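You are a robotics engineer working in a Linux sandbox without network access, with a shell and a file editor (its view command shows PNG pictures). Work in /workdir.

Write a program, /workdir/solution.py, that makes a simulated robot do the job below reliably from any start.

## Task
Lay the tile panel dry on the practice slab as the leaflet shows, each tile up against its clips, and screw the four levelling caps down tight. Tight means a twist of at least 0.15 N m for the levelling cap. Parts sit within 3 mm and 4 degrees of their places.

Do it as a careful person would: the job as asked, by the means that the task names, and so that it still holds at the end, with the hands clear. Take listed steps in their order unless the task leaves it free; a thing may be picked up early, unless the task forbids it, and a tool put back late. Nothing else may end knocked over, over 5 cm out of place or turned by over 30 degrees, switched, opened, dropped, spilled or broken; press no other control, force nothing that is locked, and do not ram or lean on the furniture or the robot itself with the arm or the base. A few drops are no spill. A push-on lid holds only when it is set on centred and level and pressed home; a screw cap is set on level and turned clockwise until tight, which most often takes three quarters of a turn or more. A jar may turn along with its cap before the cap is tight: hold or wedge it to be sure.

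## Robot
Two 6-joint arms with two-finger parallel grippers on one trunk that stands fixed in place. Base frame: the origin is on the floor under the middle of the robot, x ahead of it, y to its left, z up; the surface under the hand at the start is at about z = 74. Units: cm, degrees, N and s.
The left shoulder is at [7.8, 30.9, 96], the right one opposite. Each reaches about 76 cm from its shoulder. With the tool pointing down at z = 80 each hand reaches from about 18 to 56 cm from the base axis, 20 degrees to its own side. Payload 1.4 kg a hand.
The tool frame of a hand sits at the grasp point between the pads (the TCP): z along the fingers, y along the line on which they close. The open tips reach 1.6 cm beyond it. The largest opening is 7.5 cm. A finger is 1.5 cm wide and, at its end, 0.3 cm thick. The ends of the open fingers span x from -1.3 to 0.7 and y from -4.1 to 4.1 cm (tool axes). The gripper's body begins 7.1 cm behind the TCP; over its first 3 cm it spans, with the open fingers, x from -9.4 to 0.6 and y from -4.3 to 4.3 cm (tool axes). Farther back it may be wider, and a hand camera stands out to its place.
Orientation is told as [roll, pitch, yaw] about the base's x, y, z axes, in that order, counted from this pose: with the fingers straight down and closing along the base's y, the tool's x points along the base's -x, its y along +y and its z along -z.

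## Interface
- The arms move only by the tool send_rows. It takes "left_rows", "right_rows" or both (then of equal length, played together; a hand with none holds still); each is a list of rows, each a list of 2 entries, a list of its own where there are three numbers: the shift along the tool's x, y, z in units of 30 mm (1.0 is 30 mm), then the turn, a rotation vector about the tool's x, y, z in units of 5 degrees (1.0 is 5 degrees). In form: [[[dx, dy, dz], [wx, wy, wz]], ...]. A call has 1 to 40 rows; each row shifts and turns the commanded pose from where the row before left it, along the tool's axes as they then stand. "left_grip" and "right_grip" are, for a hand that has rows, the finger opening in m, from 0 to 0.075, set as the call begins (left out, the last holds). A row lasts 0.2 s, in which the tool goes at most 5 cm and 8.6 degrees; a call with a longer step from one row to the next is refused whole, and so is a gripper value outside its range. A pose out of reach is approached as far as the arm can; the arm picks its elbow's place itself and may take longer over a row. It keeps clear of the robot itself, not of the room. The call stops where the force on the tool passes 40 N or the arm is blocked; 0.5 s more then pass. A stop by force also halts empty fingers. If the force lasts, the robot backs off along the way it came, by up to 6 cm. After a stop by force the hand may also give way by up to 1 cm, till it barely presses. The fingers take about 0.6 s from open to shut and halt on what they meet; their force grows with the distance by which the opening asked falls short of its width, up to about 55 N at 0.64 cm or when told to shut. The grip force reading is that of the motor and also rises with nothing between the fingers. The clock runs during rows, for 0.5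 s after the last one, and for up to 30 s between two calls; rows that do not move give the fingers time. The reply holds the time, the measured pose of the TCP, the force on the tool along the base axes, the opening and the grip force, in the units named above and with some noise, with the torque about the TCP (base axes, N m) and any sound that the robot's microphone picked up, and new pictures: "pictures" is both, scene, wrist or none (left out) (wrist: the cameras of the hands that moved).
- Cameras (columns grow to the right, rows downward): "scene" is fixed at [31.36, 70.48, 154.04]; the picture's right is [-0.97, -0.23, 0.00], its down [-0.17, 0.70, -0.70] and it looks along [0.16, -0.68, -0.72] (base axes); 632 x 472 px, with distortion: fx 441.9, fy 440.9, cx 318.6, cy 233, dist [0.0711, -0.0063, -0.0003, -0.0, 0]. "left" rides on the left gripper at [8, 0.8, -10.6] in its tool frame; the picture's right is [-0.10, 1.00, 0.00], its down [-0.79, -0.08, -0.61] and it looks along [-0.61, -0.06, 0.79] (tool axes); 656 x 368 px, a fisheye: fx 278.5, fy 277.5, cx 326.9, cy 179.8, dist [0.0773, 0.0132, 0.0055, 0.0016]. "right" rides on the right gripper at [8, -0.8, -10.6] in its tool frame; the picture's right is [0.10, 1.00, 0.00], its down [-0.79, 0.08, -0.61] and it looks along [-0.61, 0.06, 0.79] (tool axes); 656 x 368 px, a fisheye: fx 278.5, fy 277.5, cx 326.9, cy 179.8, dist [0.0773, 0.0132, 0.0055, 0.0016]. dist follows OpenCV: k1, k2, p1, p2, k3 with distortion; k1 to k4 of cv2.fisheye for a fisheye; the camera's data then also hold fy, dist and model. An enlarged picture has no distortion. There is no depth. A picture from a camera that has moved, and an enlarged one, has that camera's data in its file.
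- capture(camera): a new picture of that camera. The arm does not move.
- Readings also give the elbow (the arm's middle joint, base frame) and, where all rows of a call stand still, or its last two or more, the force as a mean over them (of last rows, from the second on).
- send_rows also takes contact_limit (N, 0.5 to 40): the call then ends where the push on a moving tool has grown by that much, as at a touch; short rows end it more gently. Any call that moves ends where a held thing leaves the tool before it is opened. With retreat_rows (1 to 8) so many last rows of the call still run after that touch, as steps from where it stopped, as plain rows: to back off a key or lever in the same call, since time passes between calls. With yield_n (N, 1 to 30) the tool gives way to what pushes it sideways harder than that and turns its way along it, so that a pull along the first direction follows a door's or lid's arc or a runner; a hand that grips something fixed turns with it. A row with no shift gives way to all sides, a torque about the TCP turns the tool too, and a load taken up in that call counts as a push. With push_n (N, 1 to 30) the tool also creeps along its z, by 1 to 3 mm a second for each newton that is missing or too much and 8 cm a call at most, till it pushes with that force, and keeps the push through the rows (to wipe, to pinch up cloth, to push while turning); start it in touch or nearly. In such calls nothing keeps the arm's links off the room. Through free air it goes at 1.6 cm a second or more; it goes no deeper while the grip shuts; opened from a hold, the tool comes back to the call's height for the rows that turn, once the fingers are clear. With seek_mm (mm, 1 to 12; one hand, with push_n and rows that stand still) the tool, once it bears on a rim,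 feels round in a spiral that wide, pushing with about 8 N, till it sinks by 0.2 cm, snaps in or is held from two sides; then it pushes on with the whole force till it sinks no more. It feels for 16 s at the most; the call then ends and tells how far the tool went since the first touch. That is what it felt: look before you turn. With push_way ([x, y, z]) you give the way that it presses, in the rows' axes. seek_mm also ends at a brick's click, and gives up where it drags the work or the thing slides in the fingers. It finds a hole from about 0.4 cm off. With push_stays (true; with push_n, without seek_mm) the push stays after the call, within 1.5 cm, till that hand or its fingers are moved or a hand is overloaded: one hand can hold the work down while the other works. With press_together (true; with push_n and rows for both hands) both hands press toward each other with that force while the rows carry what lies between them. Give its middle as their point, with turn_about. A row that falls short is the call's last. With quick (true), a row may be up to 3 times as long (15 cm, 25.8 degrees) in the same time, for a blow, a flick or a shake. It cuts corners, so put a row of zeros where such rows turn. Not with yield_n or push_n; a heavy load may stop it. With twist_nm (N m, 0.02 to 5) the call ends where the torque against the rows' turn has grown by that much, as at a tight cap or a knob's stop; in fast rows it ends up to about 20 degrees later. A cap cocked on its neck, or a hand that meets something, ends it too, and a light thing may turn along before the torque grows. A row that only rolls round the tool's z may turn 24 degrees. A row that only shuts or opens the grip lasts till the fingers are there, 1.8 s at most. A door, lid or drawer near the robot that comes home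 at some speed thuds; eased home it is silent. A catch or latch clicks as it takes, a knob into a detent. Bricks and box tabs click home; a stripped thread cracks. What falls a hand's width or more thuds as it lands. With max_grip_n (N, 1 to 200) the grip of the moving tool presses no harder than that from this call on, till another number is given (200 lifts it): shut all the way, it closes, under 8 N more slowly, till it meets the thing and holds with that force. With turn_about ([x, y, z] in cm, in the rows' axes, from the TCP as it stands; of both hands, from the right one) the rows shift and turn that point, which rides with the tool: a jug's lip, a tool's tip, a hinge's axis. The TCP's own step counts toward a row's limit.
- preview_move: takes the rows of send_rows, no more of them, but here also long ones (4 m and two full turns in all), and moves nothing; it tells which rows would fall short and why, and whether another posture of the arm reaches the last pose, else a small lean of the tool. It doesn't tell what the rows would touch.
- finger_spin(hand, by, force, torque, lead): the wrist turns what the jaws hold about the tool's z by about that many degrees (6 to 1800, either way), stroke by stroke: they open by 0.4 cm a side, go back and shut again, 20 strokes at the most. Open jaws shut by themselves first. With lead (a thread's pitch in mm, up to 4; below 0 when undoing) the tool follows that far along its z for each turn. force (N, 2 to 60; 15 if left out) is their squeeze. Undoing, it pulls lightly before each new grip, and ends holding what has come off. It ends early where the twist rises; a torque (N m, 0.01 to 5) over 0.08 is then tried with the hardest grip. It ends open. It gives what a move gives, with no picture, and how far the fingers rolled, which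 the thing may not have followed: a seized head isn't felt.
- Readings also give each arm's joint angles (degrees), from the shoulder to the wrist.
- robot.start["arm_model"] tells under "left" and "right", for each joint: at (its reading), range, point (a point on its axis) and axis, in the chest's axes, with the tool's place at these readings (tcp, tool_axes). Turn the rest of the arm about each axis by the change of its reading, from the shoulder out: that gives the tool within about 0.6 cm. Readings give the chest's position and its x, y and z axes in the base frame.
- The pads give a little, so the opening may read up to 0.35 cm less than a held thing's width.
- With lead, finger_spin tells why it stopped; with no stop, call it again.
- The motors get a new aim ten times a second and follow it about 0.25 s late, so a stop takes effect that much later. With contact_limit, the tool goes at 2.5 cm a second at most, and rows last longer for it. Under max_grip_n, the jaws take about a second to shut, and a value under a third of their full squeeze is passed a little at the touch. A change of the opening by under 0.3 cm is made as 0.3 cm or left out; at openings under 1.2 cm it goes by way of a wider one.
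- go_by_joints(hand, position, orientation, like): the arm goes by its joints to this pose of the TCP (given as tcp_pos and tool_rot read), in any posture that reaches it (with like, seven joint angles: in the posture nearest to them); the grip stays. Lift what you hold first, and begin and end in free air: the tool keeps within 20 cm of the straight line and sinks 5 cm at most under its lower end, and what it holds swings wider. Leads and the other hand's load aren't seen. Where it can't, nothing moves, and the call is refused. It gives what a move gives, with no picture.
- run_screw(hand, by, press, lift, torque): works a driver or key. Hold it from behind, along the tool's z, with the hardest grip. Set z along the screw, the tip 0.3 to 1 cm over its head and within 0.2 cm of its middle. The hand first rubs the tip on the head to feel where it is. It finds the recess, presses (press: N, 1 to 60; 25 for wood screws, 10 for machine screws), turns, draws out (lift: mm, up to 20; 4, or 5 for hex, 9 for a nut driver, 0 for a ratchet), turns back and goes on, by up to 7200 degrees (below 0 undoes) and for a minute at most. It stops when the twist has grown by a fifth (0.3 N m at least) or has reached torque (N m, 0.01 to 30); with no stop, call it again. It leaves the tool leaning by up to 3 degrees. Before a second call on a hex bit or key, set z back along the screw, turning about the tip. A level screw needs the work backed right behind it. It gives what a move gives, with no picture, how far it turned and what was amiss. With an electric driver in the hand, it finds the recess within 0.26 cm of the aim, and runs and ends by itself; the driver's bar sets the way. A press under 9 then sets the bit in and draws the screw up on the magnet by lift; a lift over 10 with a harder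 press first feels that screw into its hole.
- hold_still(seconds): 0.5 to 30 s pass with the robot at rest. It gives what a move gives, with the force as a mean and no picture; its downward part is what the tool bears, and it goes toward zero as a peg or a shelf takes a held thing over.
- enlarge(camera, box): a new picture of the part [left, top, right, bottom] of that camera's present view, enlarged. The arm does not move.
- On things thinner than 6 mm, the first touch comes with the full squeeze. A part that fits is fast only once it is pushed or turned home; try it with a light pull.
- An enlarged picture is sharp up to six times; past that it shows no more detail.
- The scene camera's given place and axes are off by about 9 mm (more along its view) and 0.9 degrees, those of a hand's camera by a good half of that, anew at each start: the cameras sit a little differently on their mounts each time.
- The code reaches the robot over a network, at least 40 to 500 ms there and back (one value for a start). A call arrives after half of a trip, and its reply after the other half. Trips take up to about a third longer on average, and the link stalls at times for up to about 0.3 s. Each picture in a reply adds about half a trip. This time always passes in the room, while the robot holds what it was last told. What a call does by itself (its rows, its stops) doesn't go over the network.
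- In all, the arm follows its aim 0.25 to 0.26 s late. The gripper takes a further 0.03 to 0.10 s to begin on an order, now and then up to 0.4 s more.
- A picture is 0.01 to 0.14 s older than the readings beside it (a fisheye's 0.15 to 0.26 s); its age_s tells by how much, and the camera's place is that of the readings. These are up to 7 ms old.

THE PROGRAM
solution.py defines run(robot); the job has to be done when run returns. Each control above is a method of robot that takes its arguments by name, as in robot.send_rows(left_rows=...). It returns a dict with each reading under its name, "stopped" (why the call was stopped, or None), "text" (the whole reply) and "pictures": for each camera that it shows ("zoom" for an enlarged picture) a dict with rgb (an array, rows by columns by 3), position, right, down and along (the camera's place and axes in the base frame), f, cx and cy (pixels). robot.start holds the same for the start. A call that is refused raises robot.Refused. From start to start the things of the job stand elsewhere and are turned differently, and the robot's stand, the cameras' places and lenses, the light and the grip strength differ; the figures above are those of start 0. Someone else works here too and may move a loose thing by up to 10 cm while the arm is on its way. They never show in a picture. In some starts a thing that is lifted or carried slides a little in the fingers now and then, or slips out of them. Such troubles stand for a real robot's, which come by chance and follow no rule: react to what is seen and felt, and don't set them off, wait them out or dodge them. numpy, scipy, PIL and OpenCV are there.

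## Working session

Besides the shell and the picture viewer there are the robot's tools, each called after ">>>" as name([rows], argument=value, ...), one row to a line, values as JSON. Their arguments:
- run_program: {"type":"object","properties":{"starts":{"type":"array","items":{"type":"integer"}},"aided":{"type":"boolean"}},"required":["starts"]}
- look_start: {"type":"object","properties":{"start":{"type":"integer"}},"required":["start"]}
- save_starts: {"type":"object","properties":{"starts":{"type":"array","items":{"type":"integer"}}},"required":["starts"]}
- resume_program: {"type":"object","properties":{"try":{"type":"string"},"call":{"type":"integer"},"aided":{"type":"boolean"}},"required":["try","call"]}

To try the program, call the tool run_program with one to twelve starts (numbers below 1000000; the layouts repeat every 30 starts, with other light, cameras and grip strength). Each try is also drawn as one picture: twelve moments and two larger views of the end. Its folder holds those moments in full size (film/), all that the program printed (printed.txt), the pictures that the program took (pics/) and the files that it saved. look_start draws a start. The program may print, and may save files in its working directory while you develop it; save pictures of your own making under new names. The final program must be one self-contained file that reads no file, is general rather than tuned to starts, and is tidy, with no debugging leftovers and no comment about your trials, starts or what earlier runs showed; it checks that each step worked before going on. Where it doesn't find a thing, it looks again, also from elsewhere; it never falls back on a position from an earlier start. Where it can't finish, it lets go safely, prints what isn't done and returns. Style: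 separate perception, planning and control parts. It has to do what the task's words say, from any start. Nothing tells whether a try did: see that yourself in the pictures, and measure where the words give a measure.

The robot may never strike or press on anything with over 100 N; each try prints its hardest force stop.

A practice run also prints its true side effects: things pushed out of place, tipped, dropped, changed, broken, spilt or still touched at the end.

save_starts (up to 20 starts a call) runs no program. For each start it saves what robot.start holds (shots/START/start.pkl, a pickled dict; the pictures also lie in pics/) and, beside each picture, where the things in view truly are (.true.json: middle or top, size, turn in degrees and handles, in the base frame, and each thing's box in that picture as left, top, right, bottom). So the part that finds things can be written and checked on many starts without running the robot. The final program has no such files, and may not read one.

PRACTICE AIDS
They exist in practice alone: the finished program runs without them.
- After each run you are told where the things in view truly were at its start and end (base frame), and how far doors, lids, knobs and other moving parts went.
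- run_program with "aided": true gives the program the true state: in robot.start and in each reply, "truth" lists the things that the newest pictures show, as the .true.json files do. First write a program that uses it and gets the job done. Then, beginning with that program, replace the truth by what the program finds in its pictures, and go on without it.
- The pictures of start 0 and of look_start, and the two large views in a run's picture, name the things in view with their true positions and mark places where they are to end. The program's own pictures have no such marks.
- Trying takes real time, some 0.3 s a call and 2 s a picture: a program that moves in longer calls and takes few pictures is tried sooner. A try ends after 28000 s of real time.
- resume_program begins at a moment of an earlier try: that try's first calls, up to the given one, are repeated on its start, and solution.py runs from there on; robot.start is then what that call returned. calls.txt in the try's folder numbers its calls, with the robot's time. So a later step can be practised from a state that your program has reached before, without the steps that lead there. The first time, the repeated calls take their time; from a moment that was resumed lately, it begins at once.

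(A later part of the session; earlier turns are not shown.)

```bash
cd /workdir/dev; cat src/64_routes.py src/66_pushes.py src/60_room.py
```

```text
# =============================================================================
# Planning: which arm takes a part how, and where it is set down in between if it has to be
# =============================================================================

PICK_GAPS, RELEASE_GAP, RELAY_COST = ((0.65, 0.0), (0.25, 1.0)), 0.2, 2.0


def backed_off(tools, height):
    """Poses above others, in the plane of the pads."""
    closing = tools[..., :3, 1]
    return shifted(tools, unit(UP - closing * closing[..., 2:]) * height)


def pick_hover(tools):
    return backed_off(tools, 5.0)


def unlikeness(tools, tool):
    """How much poses differ from one; a cm counts like ten degrees."""
    return np.linalg.norm((tools - tool) * (4, 4, 4, 1), axis=(-2, -1))


def pick_costs(calibration, terrain, tools, grip, gap):
    costs = np.maximum(strain(calibration, tools), strain(calibration, pick_hover(tools))) + tools[..., 2, 1] ** 2
    costs[tools[..., 2, 2] > -0.4] = np.inf
    possible = np.isfinite(costs)
    costs[possible] += terrain.crowding(tools[possible], grip.width, grip.opening(gap))
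    return costs


def put_costs(calibration, terrain, tools, grip):
    """Costs of ways, given by the tool's poses along them in the last axis but two."""
    costs = strain(calibration, tools).max(axis=-1)
    possible = np.isfinite(costs)
    costs[possible] += terrain.crowding(tools[possible][:, -1], grip.width, grip.opening(RELEASE_GAP))
    return costs


def spare_spots(part, terrain, loose):
    """Poses in which a part can rest on the slab or on laid tiles, and a cost for each.
    They had better keep clear of some loose parts."""
    shape, lying = part.kind.shape, part.kind.sort in ("cap", "clip") and lean_of(part.pose) > 60
    rotations = [turn(UP * yaw) for yaw in range(0, 180, {"cap": 180, "clip": 45}.get(part.kind.sort, 30))]
    rotations += [turn(UP * yaw) @ part.pose[:3, :3] for yaw in range(0, 360, 30) if lying]
    spots, costs = [], []
    for rotation in rotations:
        skin = (shape.skin[0] - shape.centre) @ rotation.T
        bottom = ((shape.corners - shape.centre) @ rotation.T)[:, 2].min()
        for x, y in itertools.product(np.arange(-8.5, 9, 2.83), np.arange(-13.5, 14, 3.0)):
            under = terrain.heights(skin + (x, y, 0))
            level = under.max()
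            if (-0.1 < level < TILE_THICKNESS + 0.25 and (under > level - 0.15).mean() > 0.8
                    and terrain.heights(skin + (x, y, 0), 0.7).max() < level + 0.15):
                spots.append(pose((x, y, level - bottom) - rotation @ shape.centre, rotation))
                near = any(other.distance(skin + (x, y, level)).min() < 3 for other in loose)
                costs.append(0.7 * (level > 0.5) + 0.5 * (under < level - 0.15).mean() + 4 * near)
    return np.array(spots).reshape(-1, 4, 4), np.array(costs)


def release_leans(kind):
    """Leans from which a part falls onto its underside when it is let go, with their costs."""
    angles = {"tile": (12,), "trim": (15, 30), "clip": (20, 38), "cap": (15, 28)}[kind.sort]
    axes = {"tile": (X_AXIS, Y_AXIS), "trim": (X_AXIS,), "clip": (X_AXIS, Y_AXIS), "cap": (Y_AXIS,)}[kind.sort]
    leans = []
    for axis, angle, sign in itertools.product(axes, angles, (1, -1)):
        leaning = pose(rotation=turn(axis * angle * sign))
        leans.append((shifted(leaning, UP * (0.1 - apply(leaning, kind.shape.corners)[:, 2].min())), 1.0 + angle / 20))
    return leans


@dataclass
class Pick:
    arm: object
    grip: Grip
    tool: np.ndarray
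    opening: float
    cost: float


def grip_made(part, pick, tool, opening):
    """The grip that has come about where the fingers have shut with the tool at this pose.
    The part has squared up between the pads; a trim's width tells on which of its sides."""
    planned = inverse(pick.grip.tool)
    centre = apply(planned, part.kind.shape.centre)
    found = turned_about(planned, Y_AXIS * twist_between(np.eye(4), inverse(tool) @ pick.tool)[4], centre)
    found, width = shifted(found, (apply(inverse(tool), part.centre) - centre) * (1, 0, 1)), pick.grip.width
    if part.kind is TRIM and (opening > 1.03) != (width > 1.1):
        found, width = leant(TRIM, found, [X_AXIS * 90])[0], 2.3 - width
    return Grip(inverse(found), width)


@dataclass
class Put:
    """poses: those of the way, turned as the part is held."""
    way: Way
    poses: np.ndarray
    cost: float
    is_final: bool


class Route:
    """The best means of bringing one part to a place: straight there, or over spare spots from
    which the other arm, or another grip, takes it on."""

    def __init__(self, arms, part, place, scene):
        self.arms, self.part, self.place, self.scene = arms, part, place, scene
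        self.turns, self.holds = symmetries(part.kind), list(itertools.product(arms, grips(part.kind)))
        self.terrain = Terrain(scene.others(part))
        self.breadth, self.leans = 0, [(np.eye(4), 0.0)]
        self.spots, self.spot_costs, self.onward = np.zeros((0, 4, 4)), np.zeros(0), np.zeros(0)
        self.direct = self.remaining = np.array([self._to_place(*hold)[0].min() for hold in self.holds])
        self.picks = self._picks()

    def _picks(self, begun=None):
        """For each hold the best way to take the part: like the pick that is begun, unlike those that have failed."""
        terrain, letdowns, picks = Terrain(self.scene.others(self.part), self.part), self.scene.letdowns_at(self.part), []
        for arm, grip in self.holds:
            tools, extras = approaches(self.part.kind, grip)
            tools = self.part.pose @ self.turns[:, None] @ tools
            if begun is not None:
                extras = extras + np.minimum(unlikeness(tools, begun.tool) / 2 + (arm is not begun.arm), 1.0)
            for letdown in letdowns:
                extras = extras + 0.5 + (letdown.hand == arm.hand) * (0.3 + 2.5 * np.exp(-(unlikeness(tools, letdown.tool) / 2.5) ** 2))
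            options = [(pick_costs(arm.calibration, terrain, tools, grip, gap) + extras + extra, gap) for gap, extra in PICK_GAPS]
            costs, gap = min(options, key=lambda option: option[0].min())
            picks.append(Pick(arm, grip, tools[lowest_at(costs)], grip.opening(gap), costs.min() + grip.cost))
        return picks

    def _to_place(self, arm, grip):
        """Costs and tool poses by way and turn."""
        ways = self.place.ways
        tools = np.array([way.poses for way in ways])[:, None] @ (self.turns @ grip.tool)[:, None]
        return put_costs(arm.calibration, self.terrain, tools, grip) + [[way.cost] for way in ways], tools

    def _to_spots(self, arm, grip):
        """Costs and final tool poses by spot, lean and turn."""
        upright = self.spots[:, 2, 2] > 0.9
        tools = self.spots[:, None, None] @ (self.turns @ np.array([lean for lean, _ in self.leans])[:, None] @ grip.tool)
        costs = put_costs(arm.calibration, self.terrain, np.stack([shifted(tools, UP * 2), tools], -3), grip)
        costs[~upright, 1:] = np.inf
        return costs + [[cost] for _, cost in self.leans], tools

    def _from_spots(self, arm, grip):
        tools = self.spots[:, None] @ (self.turns @ grip.tool)
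        return pick_costs(arm.calibration, self.terrain, tools, grip, PICK_GAPS[0][0]).min(axis=1) + grip.cost

    def widen(self, cost):
        """Where a cost is too high, allows for relays first and then for letting go at a lean.
        Works out for each spare spot, and from that for each hold, the cost of the rest of the way.
        Gives whether anything has been allowed for."""
        if self.breadth == 2 or cost < (RELAY_COST + 1.5, 9.0)[self.breadth]:
            return False
        self.breadth += 1
        if self.breadth == 1:
            loose = [other for other in self.scene.others(self.part) if not other.placed and over_slab(other.centre)]
            self.spots, self.spot_costs = spare_spots(self.part, self.terrain, loose)
        else:
            self.leans += release_leans(self.part.kind)
        if len(self.spots):
            taking = np.array([self._from_spots(*hold) for hold in self.holds])
            leaving = np.array([self._to_spots(*hold)[0].min(axis=(1, 2)) for hold in self.holds])
            for _ in range(4):
                self.onward = (taking + self.remaining[:, None]).min(axis=0) + self.spot_costs + RELAY_COST
                self.remaining = np.minimum(self.direct, (leaving + self.onward).min(axis=1))
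        return True

    @property
    def cost(self):
        return min(pick.cost + remaining for pick, remaining in zip(self.picks, self.remaining))

    def pick(self):
        """The best way to take the part; None if there is none."""
        costs = [pick.cost + remaining for pick, remaining in zip(self.picks, self.remaining)]
        return self.picks[np.argmin(costs)] if min(costs) < HOPELESS else None

    def renew(self, begun):
        """The best pick after a closer look; the one that is begun is kept unless another is much better."""
        self.terrain, self.picks = Terrain(self.scene.others(self.part)), self._picks(begun)
        return self.pick()

    def put(self, arm, grip, aside=False):
        """The best way to set the part down from a hold, if asked on a spare spot; None if there is none."""
        costs, tools = self._to_place(arm, grip)
        costs += HOPELESS * aside
        best = lowest_at(costs)
        put = Put(self.place.ways[best[0]], tools[best] @ inverse(grip.tool), costs[best], True)
        if len(self.spots):
            costs, tools = self._to_spots(arm, grip)
            costs += np.minimum(self.onward, 20.0)[:, None, None]
            best = lowest_at(costs)
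            if costs[best] < put.cost:
                way = straight_down(tools[best] @ inverse(grip.tool), self.spots[best[0]])
                put = Put(way, way.poses, costs[best], False)
        if self.widen(put.cost - 0.5):
            return self.put(arm, grip, aside)
        return put if put.cost < 2 * HOPELESS else None


def best_route(arms, candidates, scene, place):
    """The cheapest route to a place for any of some parts."""
    routes = [Route(arms, part, place, scene) for part in candidates]
    handiest = min(routes, key=lambda route: min(pick.cost for pick in route.picks))
    for _ in range(2):
        handiest.widen(min(route.cost for route in routes))
    return min(routes, key=lambda route: route.cost)


# =============================================================================
# Planning: pushing a part along with both fingertips
# =============================================================================

PUSH_RUN_UP = 0.5


@dataclass
class Push:
    """tool: the pose at which the fingers just touch the part."""
    arm: object
    tool: np.ndarray
    direction: np.ndarray
    opening: float
    cost: float


def plan_push(arms, terrain, point, direction, opening, heights):
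    """Fingers side by side behind a point of a part's side, which reaches over these heights."""
    sections = np.array(FINGER_SECTIONS[::-1]).T
    zs = np.arange(FINGER_TIP, -2.0, -0.05)
    profile = np.concatenate([np.c_[np.interp(zs, sections[0], xs), 0 * zs, zs] for xs in sections[1:3]])
    yaw, pushes = math.degrees(math.atan2(direction[1], direction[0])), []
    for arm, about, tilt in itertools.product(arms, (0, 180), (-15, 0, 10, 20, 27, 34, 40, 46, 49, 52)):
        rotation = tool_rotation(yaw + about, tilt)
        points = profile @ rotation.T
        lift = heights[0] - points[:, 2].min()
        front = (points[points[:, 2] + lift < heights[1]] @ direction).max()
        tool = pose((*(point - direction * front)[:2], lift), rotation)
        start = shifted(tool, -direction * PUSH_RUN_UP)
        overhang = max(tilt if about else 42 - tilt, 0)
        cost = (strain(arm.calibration, np.array([start, shifted(start, UP * 3), shifted(tool, direction * 1.5)])).max()
                + terrain.crowding(start[None], opening, opening)[0] + (overhang / 35) ** 2 + max(tilt - 25, 0) / 40)
        pushes.append(Push(arm, tool, direction, opening, cost))
    best = min(pushes, key=lambda push: push.cost)
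    return best if best.cost < HOPELESS else None


# =============================================================================
# Planning: turning a cap, stroke by stroke
# =============================================================================

STROKE_STEP, LONGEST_STROKE = 10, 180
CAP_GRIP_HEIGHT = 2.4


@dataclass
class Stroke:
    """A clockwise turn by an angle about the upright axis through a cap's foot.
    tool is the pose at which it begins for a cap that is right down."""
    arm: object
    foot: np.ndarray
    tool: np.ndarray
    angle: float
    opening: float
    cost: float

    @property
    def grip_point(self):
        return apply(inverse(self.tool), self.foot + UP * CAP_GRIP_HEIGHT)

    def height_of(self, cap):
        return float(np.clip(cap.pose[2, 3] - self.foot[2], 0, THREAD_LENGTH))

    def at(self, angle, height):
        """The tool's pose for a cap at that height; the fingertips stay clear of its flange."""
        return shifted(turned_about(self.tool, -UP * angle, self.foot), UP * max(height, 0.2))

    def angle_of(self, tool):
        return self.angle / 2 - twist_between(self.at(self.angle / 2, 0.0), tool)[5]

    def arc(self, start, end, height, pitch=0.0):
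        angles = np.linspace(start, end, 2 + int(abs(end - start) / STROKE_STEP))[1:]
        return [self.at(angle, height - pitch * (angle - start) / 360) for angle in angles]


def plan_stroke(arms, parts, foot):
    """The stroke that is longest without straining the arm or crowding the hand."""
    terrain = Terrain([part for part in parts if norm(part.centre[:2] - foot[:2]) > 1])
    turns, strokes = np.array([flat_pose(foot, yaw) for yaw in range(200, -201, -STROKE_STEP)]), []
    for arm, tilt, gap in itertools.product(arms, (0, 10, 17, 24, 31, 38, 46, 52), (0.55, 0.35)):
        grip = pinch(0, tilt, (0, 0, CAP_GRIP_HEIGHT), 2.6)
        tools, opening = turns @ grip.tool, grip.opening(gap)
        costs = np.maximum(*(strain(arm.calibration, shifted(tools, UP * height)) for height in (0.0, THREAD_LENGTH + 3)))
        costs += terrain.crowding(tools, grip.width, opening) + tilt / 100 + 0.55 - gap
        for steps in range(3, LONGEST_STROKE // STROKE_STEP + 1):
            worst = np.lib.stride_tricks.sliding_window_view(costs, steps + 1).max(axis=1)
            strokes.append(Stroke(arm, foot, tools[worst.argmin()], steps * STROKE_STEP, opening, worst.min() + 16 / steps))
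    best = min(strokes, key=lambda stroke: stroke.cost)
    return best if best.cost < HOPELESS else None


# =============================================================================
# Planning: where the hand has room, and what the arms reach
# =============================================================================

HOPELESS = 30.0
HAND_BODY = np.array([(x, y, z) for x in np.linspace(-9.4, 0.6, 8) for y in np.linspace(-4.3, 4.3, 7) for z in (-7.1, -10.1)
                      if x in (-9.4, 0.6) or abs(y) == 4.3]
                     + [(x, y, z) for x, z in ((9.0, -9.84), (10.5, -11.8), (5.0, -10.5)) for y in (-2.0, -0.7, 0.7, 2.0)]
                     + [(x - 4.4, y, z) for depth in (-14.0, -19.0) for x, y, z in ring(4.8, depth, 10)])


@functools.lru_cache(maxsize=64)
def finger_points(closed, opened):
    """Points along the edges of the fingers, over all the way between two openings."""
    sections = np.array(FINGER_SECTIONS[::-1]).T
    points = []
    for z in np.r_[np.linspace(FINGER_TIP, -1.4, 8), np.linspace(-2.0, -5.0, 5)]:
        least, greatest, thickness = (np.interp(z, sections[0], column) for column in sections[1:])
        ys = np.linspace(closed / 2 + 0.1, opened / 2 + thickness, 3 if z > -1 else 2)
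        points += [(x, side * y, z) for x in np.linspace(least, greatest, 3 if z > 1 else 2) for y in ys for side in (1, -1)]
    return np.array(points)


class Terrain:
    """The height of whatever lies about, as maps that are grown sideways by several margins.

    The boards are not looked for: their level counts everywhere, except round a part to be taken
    that is seen to lie lower."""

    CELL, LOW, HIGH = 0.15, np.array([-36.0, -68.0]), np.array([30.0, 66.0])
    MARGINS = (0.0, 0.1, 0.35, 0.7, 1.6)

    def __init__(self, parts, taken=None):
        heights = np.full(np.ceil((self.HIGH - self.LOW) / self.CELL).astype(int), BOARD_Z, np.float32)
        self._raise(heights, Part(SLAB, np.eye(4)))
        for centres, half, depth in (POCKETS, POCKET_HALF, POCKET_DEPTH), (GROOVES, GROOVE_HALF, GROOVE_DEPTH):
            for centre in centres:
                heights[self._patch(np.array(oblong(*half, 0.0, centre)))[0]] = -depth
        for part in parts:
            self._raise(heights, part)
        if taken is not None:
            self._sink(heights, taken)
        self.maps = np.stack([cv2.dilate(heights, cv2.getStructuringElement(cv2.MORPH_ELLIPSE, (size, size)))
                              for size in (2 * round(margin / self.CELL) + 1 for margin in self.MARGINS)])

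    def _cells(self, points):
        return ((np.clip(points[..., :2], self.LOW, self.HIGH - self.CELL) - self.LOW) / self.CELL).astype(int)

    def _patch(self, corners, border=0.0):
        """The cells round some points, and where they lie."""
        low, high = self._cells(corners.min(axis=0) - border), self._cells(corners.max(axis=0) + border) + 1
        cells = np.s_[low[0]:high[0], low[1]:high[1]]
        return cells, (np.stack(np.mgrid[cells], -1) + 0.5) * self.CELL + self.LOW

    def _raise(self, heights, part):
        for solid in part.kind.shape.solids:
            cells, places = self._patch(apply(part.pose, solid.corners))
            planes = solid.planes @ inverse(part.pose)
            slope = np.where(np.abs(planes[:, 2]) < 1e-4, 1e-4, planes[:, 2])
            levels = -(places @ planes[:, :2].T + planes[:, 3]) / slope
            top, bottom = levels[..., slope > 0].min(axis=-1), levels[..., slope < 0].max(axis=-1)
            heights[cells] = np.where(top > bottom, np.maximum(heights[cells], top), heights[cells])

    def _sink(self, heights, part):
        corners = apply(part.pose, part.kind.shape.corners)
        patch, lowest = heights[self._patch(corners, 3.0)[0]], corners[:, 2].min()
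        ground = (patch == BOARD_Z) | (patch < lowest + 0.15)
        patch[ground] = np.minimum(patch[ground], lowest)

    def heights(self, points, margin=0.0):
        cells = self._cells(points)
        return self.maps[self.MARGINS.index(margin)][cells[..., 0], cells[..., 1]]

    def gaps(self, poses, points, margins):
        """For each margin and each pose, the least height over the terrain of points that ride with it."""
        poses = np.float32(poses)
        placed = np.float32(points) @ poses[:, :3, :3].transpose(0, 2, 1) + poses[:, None, :3, 3]
        cells = self._cells(placed)
        index = cells[..., 0] * self.maps.shape[2] + cells[..., 1]
        return [(placed[..., 2] - self.maps[self.MARGINS.index(margin)].take(index)).min(axis=1) for margin in margins]

    def crowding(self, tools, closed, opened):
        """A cost for how near the hand comes to things, at each of some poses."""
        touch, close, near = (np.clip(-gap, 0, 1) for gap in self.gaps(tools, finger_points(closed, opened), (0.1, 0.35, 0.7)))
        body, round_body = self.gaps(tools, HAND_BODY, (0.7, 1.6))
        front = (tools[:, 0, :3] @ HAND_BODY[::5].T).max(axis=1) + tools[:, 0, 3]
        return (45 * touch + 2.0 * np.minimum(4 * close, 1) + 0.5 * np.minimum(4 * near, 1) + 40 * np.clip(0.6 - body, 0, 1)
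                + np.clip(1 - round_body / 2.2, 0, 1) ** 2 + (np.maximum(front - BACK_OF_BENCH, 0) / 4) ** 2)


def strain(calibration, tools):
    """A cost for how near poses of the tool bring an arm to the ends of its joints, or to a barred posture."""
    joints = calibration.rough_joints(tools)
    spare = np.minimum(joints - LOWEST_JOINTS, HIGHEST_JOINTS - joints)
    cost = (np.maximum(1 - spare / (12, 12, 18, 10, 25, 12), 0) ** 2).sum(axis=-1) * 1.5
    for posture in calibration.linkage.barred:
        cost += 5 * np.exp(-(((joints - posture) / (10, 10, 14, 20, 25, 50)) ** 2).sum(axis=-1))
    return np.where(spare.min(axis=-1) > 4.0, cost, np.inf)


def viewpoint(calibration, point, distance, yaw, tilt, roll=0.0):
    """A pose from which the hand's camera sees a point, turned as nearly as asked as the arm allows."""
    options = list(itertools.product((0, -20, 20, -40, 40), (0, -10, 10, 20, 30), (0, 3, 6, 10, 15, 20)))
    inward = unit((calibration.base[:3, :3] @ calibration.linkage.shoulder + calibration.base[:3, 3] - point) * (1, 1, 0))
    tools = []
    for more_yaw, more_tilt, back in options:
        rotation = tool_rotation(yaw + more_yaw, tilt + more_tilt, roll)
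        position = point + inward * back - rotation @ (calibration.camera()[:3, 3] + distance * unit((-0.37, 0, 0.93)))
        tools.append(pose(np.maximum(position, (-np.inf, -np.inf, 6.5)), rotation))
    costs = strain(calibration, np.array(tools)) + ((np.array(options) / (30, 18, 6)) ** 2).sum(axis=1)
    return tools[np.argmin(costs)] if np.isfinite(costs.min()) else None


def passage(calibration, terrain, start, goal, points, headroom=1.3):
    """Postures from one to another, raised so that points that ride with the tool clear the terrain."""
    count = 3 + int(np.abs(goal - start).max() / 4)
    postures = np.linspace(start, goal, count)
    for _ in range(2):
        tools = np.array([calibration.tool(posture, 0.0) for posture in postures])
        lifts = ndimage.maximum_filter1d(np.maximum(headroom - terrain.gaps(tools, points, (1.6,))[0], 0), 3)
        for posture, lift in zip(postures, lifts):
            posture += np.degrees(lift / (calibration.linkage.levers(posture)[1] + 40)) * np.array([0, -1, 0, 1, 0, 0])
    return [*np.minimum(postures, HIGHEST_JOINTS - 2), goal]
```

```bash
cd /workdir/dev; cat src/55_scene.py src/50_search.py
```

```text
WORK_AREA = np.array([(-22.5, -58.0), (23.0, 56.0)])
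FARTHEST_SIGHT, FARTHEST_CHECK = 48.0, 33.0
FOUND = []  # DEV
RESTING_TURNS = {"tile": [(0, 0, 0)], "trim": [(0, 0, 0), (90, 0, 0)]}
LEANING_TURNS = {"tile": [(0, roll, 0) for roll in (25, -25, 48, -48, 72, -72)] + [(22, 0, 0), (-22, 0, 0)],
                 "trim": [(45, 0, 0), (-45, 0, 0)]}
COMPASS = np.array(ring(1.0, 0.0))[:, :2]
SURE_CREDIT = 0.75


def colour_match(part, look, others, glare=False):
    """How well the colours suit the part where it should show, and the share of it that shows."""
    points, normals = part.kind.shape.skin
    points = apply(part.pose, points)
    facing = (unit(look.eye[:3, 3] - points) * (normals @ part.pose[:3, :3].T)).sum(axis=1)
    points, facing = points[facing > 0], facing[facing > 0]
    view, seen = look.views[0], look.in_camera(points)
    weights = facing * (view.shows(seen) & ~look.hidden(points, others))
    alike = likeness(part.kind.colours + part.kind.glare * glare, view.colours(view.project(seen)[None])[0])
    return float(alike @ weights / max(weights.sum(), 1e-6)), float(weights.sum() / facing.sum())


def sight_spread(look, point, across, along, turns):
    """A spread that is widest along the line of sight to a point."""
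    sight = unit(point - look.eye[:3, 3])
    spread = spread_of(across, turns)
    spread[:3, :3] += np.outer(sight, sight) * along ** 2
    return spread


def leant(kind, guess, leans):
    """A pose turned about the part's middle by each of some rotation vectors, in the part's axes."""
    return [guess @ turned_about(np.eye(4), lean, kind.shape.centre) for lean in leans]


def flat_guesses(kind, look):
    """Poses at which a tile or a trim may lie, from where its colour fills an oblong of its size.
    For each such patch the level poses come first, then the leaning ones."""
    half = kind.shape.corners.max(axis=0)
    low = np.maximum(WORK_AREA[0] - 5, look.eye[:2, 3] - 36)
    high = np.minimum(WORK_AREA[1], look.eye[:2, 3] + 36)
    top = TopView(look, low, high, BOARD_Z + min(half[2], 0.5 + half[:2].min() / 5), 0.3)
    alike, scores = likeness(kind.colours, top.colours), []
    yaws = np.arange(0, 180, 9 if kind.sort == "tile" else 4)
    for yaw in yaws:
        inside, share = top.mean(alike, half[:2], yaw)
        around, _ = top.mean(alike, half[:2] + 1.2, yaw, hole=tuple(half[:2] + 0.5))
        scores.append((inside - 0.8 * around) * np.minimum(share / 0.6, 1))
    for guess in top.peaks(scores, yaws, 1.2, 0.25, 8):
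        guess[2, 3], sight = BOARD_Z, guess[:3, 3] - look.eye[:3, 3]
        poses = [shifted(guess, sight * rise / sight[2]) for rise in ((1.0, 2.0) if over_slab(guess[:3, 3], 1.0) else (0.0, -1.2))]
        level = [p for upright in poses for p in leant(kind, upright, RESTING_TURNS[kind.sort])]
        leaning = leant(kind, shifted(poses[0], sight * 0.7 / sight[2]), LEANING_TURNS[kind.sort])
        yield ([(p, sight_spread(look, p[:3, 3], 0.4, 0.8, turns)) for p in level for turns in ((2, 2, 3), (9, 9, 4))],
               [(p, sight_spread(look, p[:3, 3], 0.6, 1.2, (9, 9, 5))) for p in leaning])


@functools.cache
def attitudes(kind):
    """Rotations in which a clip or a cap may rest, with a penalty for the less common ones."""
    spins = np.arange(0, 180, 15) if kind is CLIP else [0]
    leans = (0, 18, 34, 65, 90, 110) if kind is CLIP else (0, 18, 36, 65, 99, 180)
    rows = [(turn(UP * way) @ turn(X_AXIS * lean) @ turn(UP * spin), 0.04 * (lean > 0) + 0.03 * (lean > 40))
            for lean in leans for way in (range(0, 360, 20) if lean % 180 else [0]) for spin in spins]
    return columns(rows)


def blobs(kind, look, known):
    """The sight lines of each patch of a kind's colour that no known part explains."""
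    view = look.views[0]
    pixels = np.argwhere(ndimage.binary_opening(likeness(kind.colours, view.image) > 0.4))[:, ::-1]
    rays = view.rays(pixels) @ look.eye[:3, :3].T
    ranges = (BOARD_Z - look.eye[2, 3]) / np.minimum(rays[:, 2], -1e-3)
    points = look.eye[:3, 3] + rays * ranges[:, None]
    fresh = ((points[:, :2] > WORK_AREA[0]) & (points[:, :2] < WORK_AREA[1] + 3)).all(axis=1) & (ranges < FARTHEST_SIGHT)
    fresh[fresh] = ~look.hidden(points[fresh] + 3 * rays[fresh], known)
    mask = np.zeros(view.image.shape[:2], bool)
    mask[pixels[fresh, 1], pixels[fresh, 0]] = True
    labels = ndimage.label(mask)[0][pixels[:, 1], pixels[:, 0]]
    areas = np.bincount(labels, (ranges / view.focal[0]) ** 2)
    for label in np.flatnonzero((areas > 4) & (areas < 45)):
        patch = rays[labels == label]
        if label and areas[label] < 19:
            yield patch
        if label and areas[label] > 15:
            along = (patch - patch.mean(axis=0)) @ np.linalg.svd(patch - patch.mean(axis=0), full_matrices=False)[2][0]
            yield from np.array_split(patch[np.argsort(along)], max(2, round(areas[label] / 12)))


def lump_guesses(kind, look, known):
    """Poses at which a clip or a cap may rest, from how well their outlines suit a patch of colour."""
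    rotations, penalties = attitudes(kind)
    corners = (kind.shape.corners - kind.shape.centre) @ rotations.transpose(0, 2, 1)
    for rays in blobs(kind, look, known):
        sight = unit(rays.mean(axis=0))
        plane = np.linalg.svd(sight[None])[2][1:]
        rough = (BOARD_Z + 1.0 - look.eye[2, 3]) / sight[2]
        patch = (rays @ plane.T / (rays @ sight)[:, None] @ COMPASS.T).max(axis=0) + 0.3 / look.views[0].focal[0]
        outlines = (corners @ plane.T / (1 + corners @ sight / rough)[..., None] @ COMPASS.T).max(axis=1)
        sizes = np.clip(outlines.mean(axis=1) / patch.mean(), rough - 2.5, rough + 2.5)
        misfits = patch * sizes[:, None] - outlines
        shifts = misfits @ COMPASS / (len(COMPASS) / 2)
        costs = np.sqrt(((misfits - shifts @ COMPASS.T) ** 2).mean(axis=1)) + penalties + 0.02 * np.abs(sizes - rough)
        upright, lying = np.flatnonzero(penalties == 0), np.flatnonzero(rotations[:, 2, 2] < 0.1)
        guesses = []
        for i in dict.fromkeys([*upright[np.argsort(costs[upright])[:2]], *np.argsort(costs)[:4], *lying[np.argsort(costs[lying])[:2]]]):
            centre = look.eye[:3, 3] + sight * sizes[i] + shifts[i] @ plane
            turns = (7, 7, 7) if penalties[i] else (2, 2, 7)
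            guesses.append((pose(centre - rotations[i] @ kind.shape.centre, rotations[i]),
                            sight_spread(look, centre, 0.2, 0.8, turns)))
        yield guesses, []


def unrest(part, others):
    """A penalty for a pose in which a part can hardly be at rest: afloat, sunk in or out of balance."""
    points = apply(part.pose, np.r_[part.kind.shape.skin[0], part.kind.shape.corners])
    lean, near = lean_of(part.pose), [other for other in others if norm(other.centre - part.centre) < 12]
    props = np.min([thing.distance(points) for thing in [Part(SLAB, np.eye(4)), *near]], axis=0)
    if over_slab(points).any() or props.min() < 0.3:
        gaps = np.minimum(props, np.maximum(points[:, 2] - BOARD_Z, np.minimum(points[:, 2] - TABLE_Z, 0)))
        borne = points[gaps < max(gaps.min(), 0) + 0.4] - part.centre
        fault = abs(gaps.min()) + max(-(borne[:, :2] @ COMPASS.T).max(axis=0).min(), 0) / 2
    else:
        fault = min(abs(points[:, 2].min() - level) for level in ((TABLE_Z,) if 8 < lean < 50 else (TABLE_Z, BOARD_Z)))
    unusual = lean > 8 or points[:, 2].min() < (TABLE_Z + BOARD_Z) / 2
    on_edge = part.kind is TRIM and 0.35 < abs(part.pose[2, 1]) < 0.94
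    return 0.04 * unusual + 0.1 * on_edge + min(0.25 * max(0.0, fault - 0.3) ** 2, 0.3)


def settle(part):
    """Refines the pose of a part that seems to lie flat on something by taking it that it does."""
    axes = part.pose[:3, :3].T * np.sign(part.pose[2, :3])[:, None]
    lean = turn_between(axes[axes[:, 2].argmax()], UP)
    if norm(lean) > 5:
        return
    corners = apply(turned_about(part.pose, lean, part.centre), part.kind.shape.corners)
    levels = (0.0, TILE_THICKNESS) if over_slab(part.centre) else (TABLE_Z, BOARD_Z)
    drop = min(np.array(levels) - corners[:, 2].min(), key=abs)
    spread = spread_at(part.spread, part.centre - part.pose[:3, 3])
    gain = spread[:, 2:5] @ np.linalg.inv(spread[2:5, 2:5] + np.diag([0.15 + max(0.0, abs(drop) - 0.5), 0.4, 0.4]) ** 2)
    twist = gain @ (drop, *lean[:2])
    part.pose = shifted(turned_about(part.pose, twist[3:], part.centre), twist[:3])


def find_in_hand(kind, guess, look, others):
    """The pose of a held part, if it shows, and whether the part has slid from where it was thought to be.
    The pads leave it little room but to shift and turn between them; the plainest account that fits is taken."""
    usual = (1.0, 0.8, 1.0) if kind is TRIM else (1.5, 3.0, 1.5)
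    turned = (1.5, 12, 1.5) if kind.sort in ("trim", "tile") else (8, 15, 5)
    fits = []
    for shifts, turns in ((0.2, 0.09, 0.15), usual), ((0.6, 0.12, 0.5), usual), ((0.7, 0.12, 0.7), turned):
        spread = spread_at(spread_of(shifts, turns, look.tool[:3, :3]), guess[:3, 3] - look.tool[:3, 3])
        fit = fit_shape(kind, guess, spread, look, others)
        if not fits or fit.holds(max(fits[-1].agreement + 0.1, 0.62), 0.2):
            fits.append(fit)
        if fits[-1].agreement > 0.82:
            break
    return fits[-1].pose if fits[-1].holds(0.6, 0.2) else None, len(fits) > 1


def overlap(one, other):
    return other.distance(apply(one.pose, one.kind.shape.skin[0])).min() < -0.45 or norm(one.centre - other.centre) < (
        0.8 if TRIM in (one.kind, other.kind) else 2.0)


@dataclass
class Letdown:
    """A try at a part that has come to nothing: where the part seemed to be, and how which hand went for it."""
    kind: Kind
    centre: np.ndarray
    hand: str
    tool: np.ndarray


class Scene:
    """The parts, as far as they have been seen, and those that are not where they were thought to be."""

    def __init__(self):
        self.parts, self.missing, self.letdowns = [], [], []

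    def others(self, part):
        return [other for other in self.parts if other is not part]

    def lose(self, part):
        self.parts = self.others(part)
        self.missing = [other for other in self.missing if other is not part] + [part]

    def note_letdown(self, part, hand, tool):
        self.letdowns.append(Letdown(part.kind, part.centre, hand, tool))

    def letdowns_at(self, part):
        return [letdown for letdown in self.letdowns if letdown.kind is part.kind and norm(letdown.centre - part.centre) < 1.5]

    def standing(self, part):
        """How far a part is believed in: by its looks, less the tries at it that came to nothing."""
        return 2.0 if part.placed else part.credit - 0.05 * len(self.letdowns_at(part))

    def lacking(self, standing=-math.inf):
        return [kind for kind, count in STOCK.items()
                if sum(part.kind is kind and self.standing(part) >= standing for part in self.parts) < count]

    @staticmethod
    def judge(kind, guess, spread, look, others, least_shown=0.35, scope=1.0, glare=True):
        """Fits a part. Its credit tells how well edges and colours bear it out; it has none if too little shows."""
        fit = fit_shape(kind, guess, spread, look, others, scope)
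        part = Part(kind, fit.pose, fit.spread)
        colour, shown = colour_match(part, look, others, glare)
        part.credit = fit.agreement * min(1.0, 0.3 + colour) * (min(fit.seen, shown) > least_shown)
        return part

    def _best_of(self, kind, guesses, look, others):
        """The best of the parts fitted from some guesses. What is seen from afar counts for less."""
        trials = [self.judge(kind, guess, spread, look, others, 0.55, glare=False) for guess, spread in guesses]
        for trial in trials:
            trial.credit -= unrest(trial, others) + 0.012 * max(norm(trial.centre - look.eye[:3, 3]) - 30, 0)
        return max(trials, key=lambda trial: trial.credit)

    def _take_up(self, found):
        """Takes up a part that has been found, unless one that is believed in more lies there.
        With its kind complete, it has to be clearly better than the most doubtful one, which it replaces."""
        rivals = [part for part in self.parts if overlap(found, part)]
        if any(found.credit <= self.standing(part) + 0.2 * (part.kind is not found.kind) for part in rivals):
            return
        part = next((part for part in rivals if part.kind is found.kind), found)
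        fellows = [other for other in self.parts if other.kind is found.kind and other not in rivals]
        if len(fellows) >= STOCK[found.kind]:
            rivals.append(min(fellows, key=self.standing))
            if self.standing(found) < self.standing(rivals[-1]) + 0.12:
                return
        part.pose, part.spread, part.credit = found.pose, found.spread, found.credit
        self.parts = [other for other in self.parts if other not in rivals] + [part]
        settle(part)

    def search(self, kind, look, thorough=False):
        """Takes up the parts of a kind that show and are not known yet, or not for sure.
        A thorough search also reckons with unlikely poses."""
        def known():
            return [part for part in self.parts if part.kind is not kind or self.standing(part) >= SURE_CREDIT]

        lumpy = kind in (CLIP, CAP)
        for likely, unlikely in lump_guesses(kind, look, known()) if lumpy else flat_guesses(kind, look):
            others = known()
            if any(overlap(Part(kind, likely[0][0]), part) for part in others if part.kind is kind):
                continue
            best = self._best_of(kind, likely, look, others)
            if thorough and unlikely and best.credit < 0.85 and colour_match(best, look, others)[0] > 0.5:
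                best = max(best, self._best_of(kind, unlikely, look, others), key=lambda trial: trial.credit)
            far_edge = WORK_AREA[1] if lumpy else (BACK_OF_BENCH - 1.0, WORK_AREA[1, 1])
            FOUND.append(best)  # DEV
            if (best.centre[:2] > WORK_AREA[0]).all() and (best.centre[:2] < far_edge).all() and best.credit > (0.4 if lumpy else 0.6):
                self._take_up(best)

    def measure(self, part, starts, looks, least_shown):
        """Fits a part to some looks together. Each start is a guess, its spread and the share of that to be
        searched; a later one has to fit clearly better. Gives the best fit and its credit in each look."""
        others, best, best_credits, best_score = self.others(part), None, None, -math.inf
        for guess, spread, scope in starts:
            trial, credits = Part(part.kind, guess, spread), []
            for look in looks:
                step = self.judge(part.kind, trial.pose, trial.spread + spread_of(0.03, 0.2), look, others, least_shown, scope)
                credits.append(step.credit)
                trial = step if step.credit > 0.6 else trial
            score = np.mean(credits) - unrest(trial, others)
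            if score > best_score + 0.07:
                best, best_credits, best_score = trial, credits, score
            if best_score > 0.8:
                break
        return best, best_credits

    def recheck(self, part, look):
        """Measures a known part again, if the look shows it well enough. Gives False if it is plainly gone."""
        others = self.others(part)
        colour, shown = colour_match(part, look, others)
        if norm(part.centre - look.eye[:3, 3]) > FARTHEST_CHECK or shown < 0.45:
            return True
        starts = [(part.pose, part.spread + spread, 1.0) for spread in (spread_of(0.14, 0.8), spread_of(0.5, 5.0))]
        trial, (credit,) = self.measure(part, starts, [look], 0.2)
        credit -= unrest(trial, others)
        if credit > min(SURE_CREDIT, part.credit) - 0.08:
            part.pose, part.spread = trial.pose, trial.spread
            settle(part)
        part.credit += (credit - part.credit) * 0.6
        return part.credit > 0.3 and (credit > 0.4 or colour > 0.45)

    def refine(self, part, guess, level, looks):
        """Measures a part by some close looks, searching ever farther from a guess. With several looks,
        or if it has sat in its place, a pose in which it lies level is tried first. Gives the credits of the looks that show it."""
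        depth = 0.4 if part.kind is CAP else 0.06
        starts = [(level, spread_of((0.2, 0.2, depth), (0.2, 0.2, 1.5)), 1.0)] * (len(looks) > 1 or part.placed)
        starts += [(guess, spread_of(0.25, 2.5), scope) for scope in (0.3, 1.0)]
        starts += [(leaning, spread_of(0.5, 5.0), 1.0)
                   for leaning in leant(part.kind, guess, [(roll, 0, 0) for roll in ((0, 45, -45, 90) if part.kind is TRIM else (0,))])]
        trial, credits = self.measure(part, starts, looks, 0.25)
        if max(credits) > 0.6:
            part.pose, part.spread = trial.pose, trial.spread
        return [credit for credit in credits if credit > 0.6]

    def is_gone(self, part, look):
        """Whether a look plainly shows other colours where a part should be."""
        colour, shown = colour_match(part, look, self.others(part), glare=True)
        return shown > 0.3 and colour < 0.4

    def update(self, look, sought=None):
        """Measures the loose parts in view, and searches for what is gone, lacking or in doubt,
        and thoroughly for a kind that is sought."""
        for part in [part for part in self.parts if not part.placed and not self.recheck(part, look)]:
            self.lose(part)
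        for kind in STOCK:
            if kind is sought or kind in self.lacking(SURE_CREDIT):
                self.search(kind, look, kind is sought)


# =============================================================================
# Perception: finding the slab and the parts in a picture
# =============================================================================

class TopView:
    """A picture redrawn as seen from above on a level plane; rows run along x, columns along y."""

    def __init__(self, look, low, high, z, cell):
        self.low, self.cell, self.z = np.asarray(low, float), cell, z
        xs, ys = (np.arange(a, b, cell) for a, b in zip(low, high))
        points = np.stack(np.meshgrid(xs, ys, [z], indexing="ij"), -1)[:, :, 0]
        self.colours = look.views[0].colours(look.views[0].project(look.in_camera(points)))
        coarse = points[1::3, 1::3]
        seen = np.float32(look.sees(coarse.reshape(-1, 3)).reshape(coarse.shape[:2]))
        self.seen = cv2.resize(seen, points.shape[1::-1], interpolation=cv2.INTER_NEAREST)

    def mean(self, values, half, yaw, centre=(0.0, 0.0), hole=None):
        """At each cell the mean of the values over a turned oblong, and the share of it that is seen."""
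        reach = math.ceil((math.hypot(*half) + math.hypot(*centre)) / self.cell)
        cells = np.stack(np.mgrid[-reach:reach + 1, -reach:reach + 1], -1) * self.cell
        local = np.abs(cells @ turn(UP * yaw)[:2, :2] - centre)
        kernel = np.float32((local <= half).all(axis=-1) & ((local > hole).any(axis=-1) if hole else True))
        kernel /= kernel.sum()
        share = cv2.filter2D(self.seen, -1, kernel, borderType=cv2.BORDER_CONSTANT)
        total = cv2.filter2D(np.float32(values) * self.seen, -1, kernel, borderType=cv2.BORDER_CONSTANT)
        return total / np.maximum(share, 0.02), share

    def peaks(self, scores, yaws, apart, least, count):
        """The best places, as flat poses, from one map of scores for each yaw."""
        best, turned = np.max(scores, axis=0), np.argmax(scores, axis=0)
        tops = np.argwhere((best == ndimage.maximum_filter(best, round(apart / self.cell) * 2 + 1)) & (best > least))
        tops = sorted(map(tuple, tops), key=lambda cell: -best[cell])[:count]
        return [flat_pose((*(self.low + np.array(cell) * self.cell), self.z), yaws[turned[cell]]) for cell in tops]


def slab_guesses(look):
    """Where a bright, even oblong of the slab's size shows; the look is in the base's axes."""
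    top = TopView(look, (15, -50), (85, 50), 0.0, 0.6)
    bright = np.log(top.colours[..., 2] + 0.1)
    yaws, scores = np.arange(-24, 25, 4), []
    inner, outer = np.array(SLAB_HALF) - 0.5, np.array(SLAB_HALF) + 2.0
    for yaw in yaws:
        inside, share = top.mean(bright, inner, yaw)
        scatter = np.sqrt(np.maximum(top.mean(bright ** 2, inner, yaw)[0] - inside ** 2, 0))
        around, _ = top.mean(bright, outer, yaw, hole=SLAB_HALF)
        scores.append((inside - around - scatter) * np.minimum(share / 0.6, 1))
    return top.peaks(scores, yaws, 3.0, 0.05, 3)


def slab_grey(picture, look, slab):
    """The colour of the slab's top in a picture."""
    across, along = np.meshgrid(np.linspace(-7, 7, 15), np.linspace(-13, 13, 27))
    points = apply(slab, np.stack([across.ravel(), along.ravel(), np.zeros(across.size)], 1))
    pixels = look.views[0].project(look.in_camera(points[look.sees(points)])).round().astype(int)
    return np.median(picture["rgb"][pixels[:, 1], pixels[:, 0]], axis=0) if len(pixels) > 30 else None


class Eye:
    """A hand's camera with what has been learnt about it and its arm."""

    def __init__(self, linkage, picture, tool_as_read):
        axes = np.stack([picture["right"], picture["down"], picture["along"]], 1)
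        camera = pose(picture["position"], Rotation.from_matrix(axes).as_matrix())
        self.calibration = Calibration(linkage, inverse(tool_as_read) @ camera)
        self.grey, self.knows_slab = np.full(3, 170.0), False
        self.joints = self.slack = None

    def look(self, pictures, joints, slack, opening):
        self.joints, self.slack = joints, slack
        return self._update(Look([View(picture, self.grey) for picture in pictures], None, None, opening))

    def _update(self, look):
        look.tool = self.calibration.tool(self.joints, self.slack)
        look.eye = look.tool @ self.calibration.camera()
        return look

    def find_slab(self, picture, joints, slack, opening):
        """Searches the picture for the slab and, if it is there, makes it the work frame."""
        calibration, fits = self.calibration, []
        look = self.look([picture], joints, slack, opening)
        for guess in slab_guesses(look):
            grey = slab_grey(picture, look, guess)
            if grey is not None:
                trial = Look([View(picture, grey)], look.eye, look.tool, opening)
                fit = fit_shape(SLAB, guess, spread_of(1.2, 3.0), trial)
                fits.append((fit_shape(SLAB, fit.pose, spread_of(0.4, 1.0), trial), grey))
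        fits = [(fit, grey) for fit, grey in fits if fit.holds(0.7, 0.45)]
        if not fits:
            return
        fit, self.grey = max(fits, key=lambda pair: pair[0].agreement * pair[0].seen)
        base, seen_at = calibration.base, inverse(look.eye) @ fit.pose
        calibration.base = inverse(flat_pose((*fit.pose[:2, 3], 0.0), yaw_of(fit.pose))) @ base
        look = self.look([picture], joints, slack, opening)
        self.knows_slab = self.learn_from_slab(look, (), look.eye @ seen_at)
        if not self.knows_slab:
            calibration.base = base

    def learn_from_slab(self, look, parts, found=None):
        """Corrects the calibration, and the look with it, by where the slab shows."""
        calibration = self.calibration

        def shows(state):
            return look.eye @ inverse(calibration.tool(self.joints, self.slack, state) @ calibration.camera(state))

        def measure(guess, spread):
            if found is not None:
                guess, spread = found, spread_of(0.3, 1.0)
            fit = fit_shape(SLAB, guess, spread, look, parts)
            if fit.seen > 0.08 and fit.agreement < 0.85:
                wider = fit_shape(SLAB, guess, spread + spread_of(0.3, 0.5), look, parts)
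                if wider.agreement > fit.agreement + 0.1:
                    fit = wider
            return fit if fit.holds(0.6, 0.08) else None

        doubt = spread_of(0.02, 0.04)
        fit = calibration.learn(shows, measure, doubt)
        self.last = fit  # DEV
        if fit is not None:
            look.eye = inverse(fit.pose) @ look.eye
            look.tool = look.eye @ inverse(calibration.camera())
        return fit is not None

    def learn_from_fingers(self, look):
        """Corrects the camera's seat by where the open fingers show."""
        def measure(guess, spread):
            fingers = open_fingers(look.opening)
            fits = [fit_shape(fingers, shifted(guess, look.eye[:3, 2] * depth), spread, look, None)
                    for depth in (0.0, -1.0, 1.0)]
            fit = max(fits, key=lambda fit: fit.agreement)
            return fit if fit.holds(0.85) else None

        fit = self.calibration.learn(lambda state: look.eye @ inverse(self.calibration.camera(state)), measure,
                                     spread_of(0.01, 0.05))
        self.last = fit  # DEV
        self._update(look)
        return fit is not None
```

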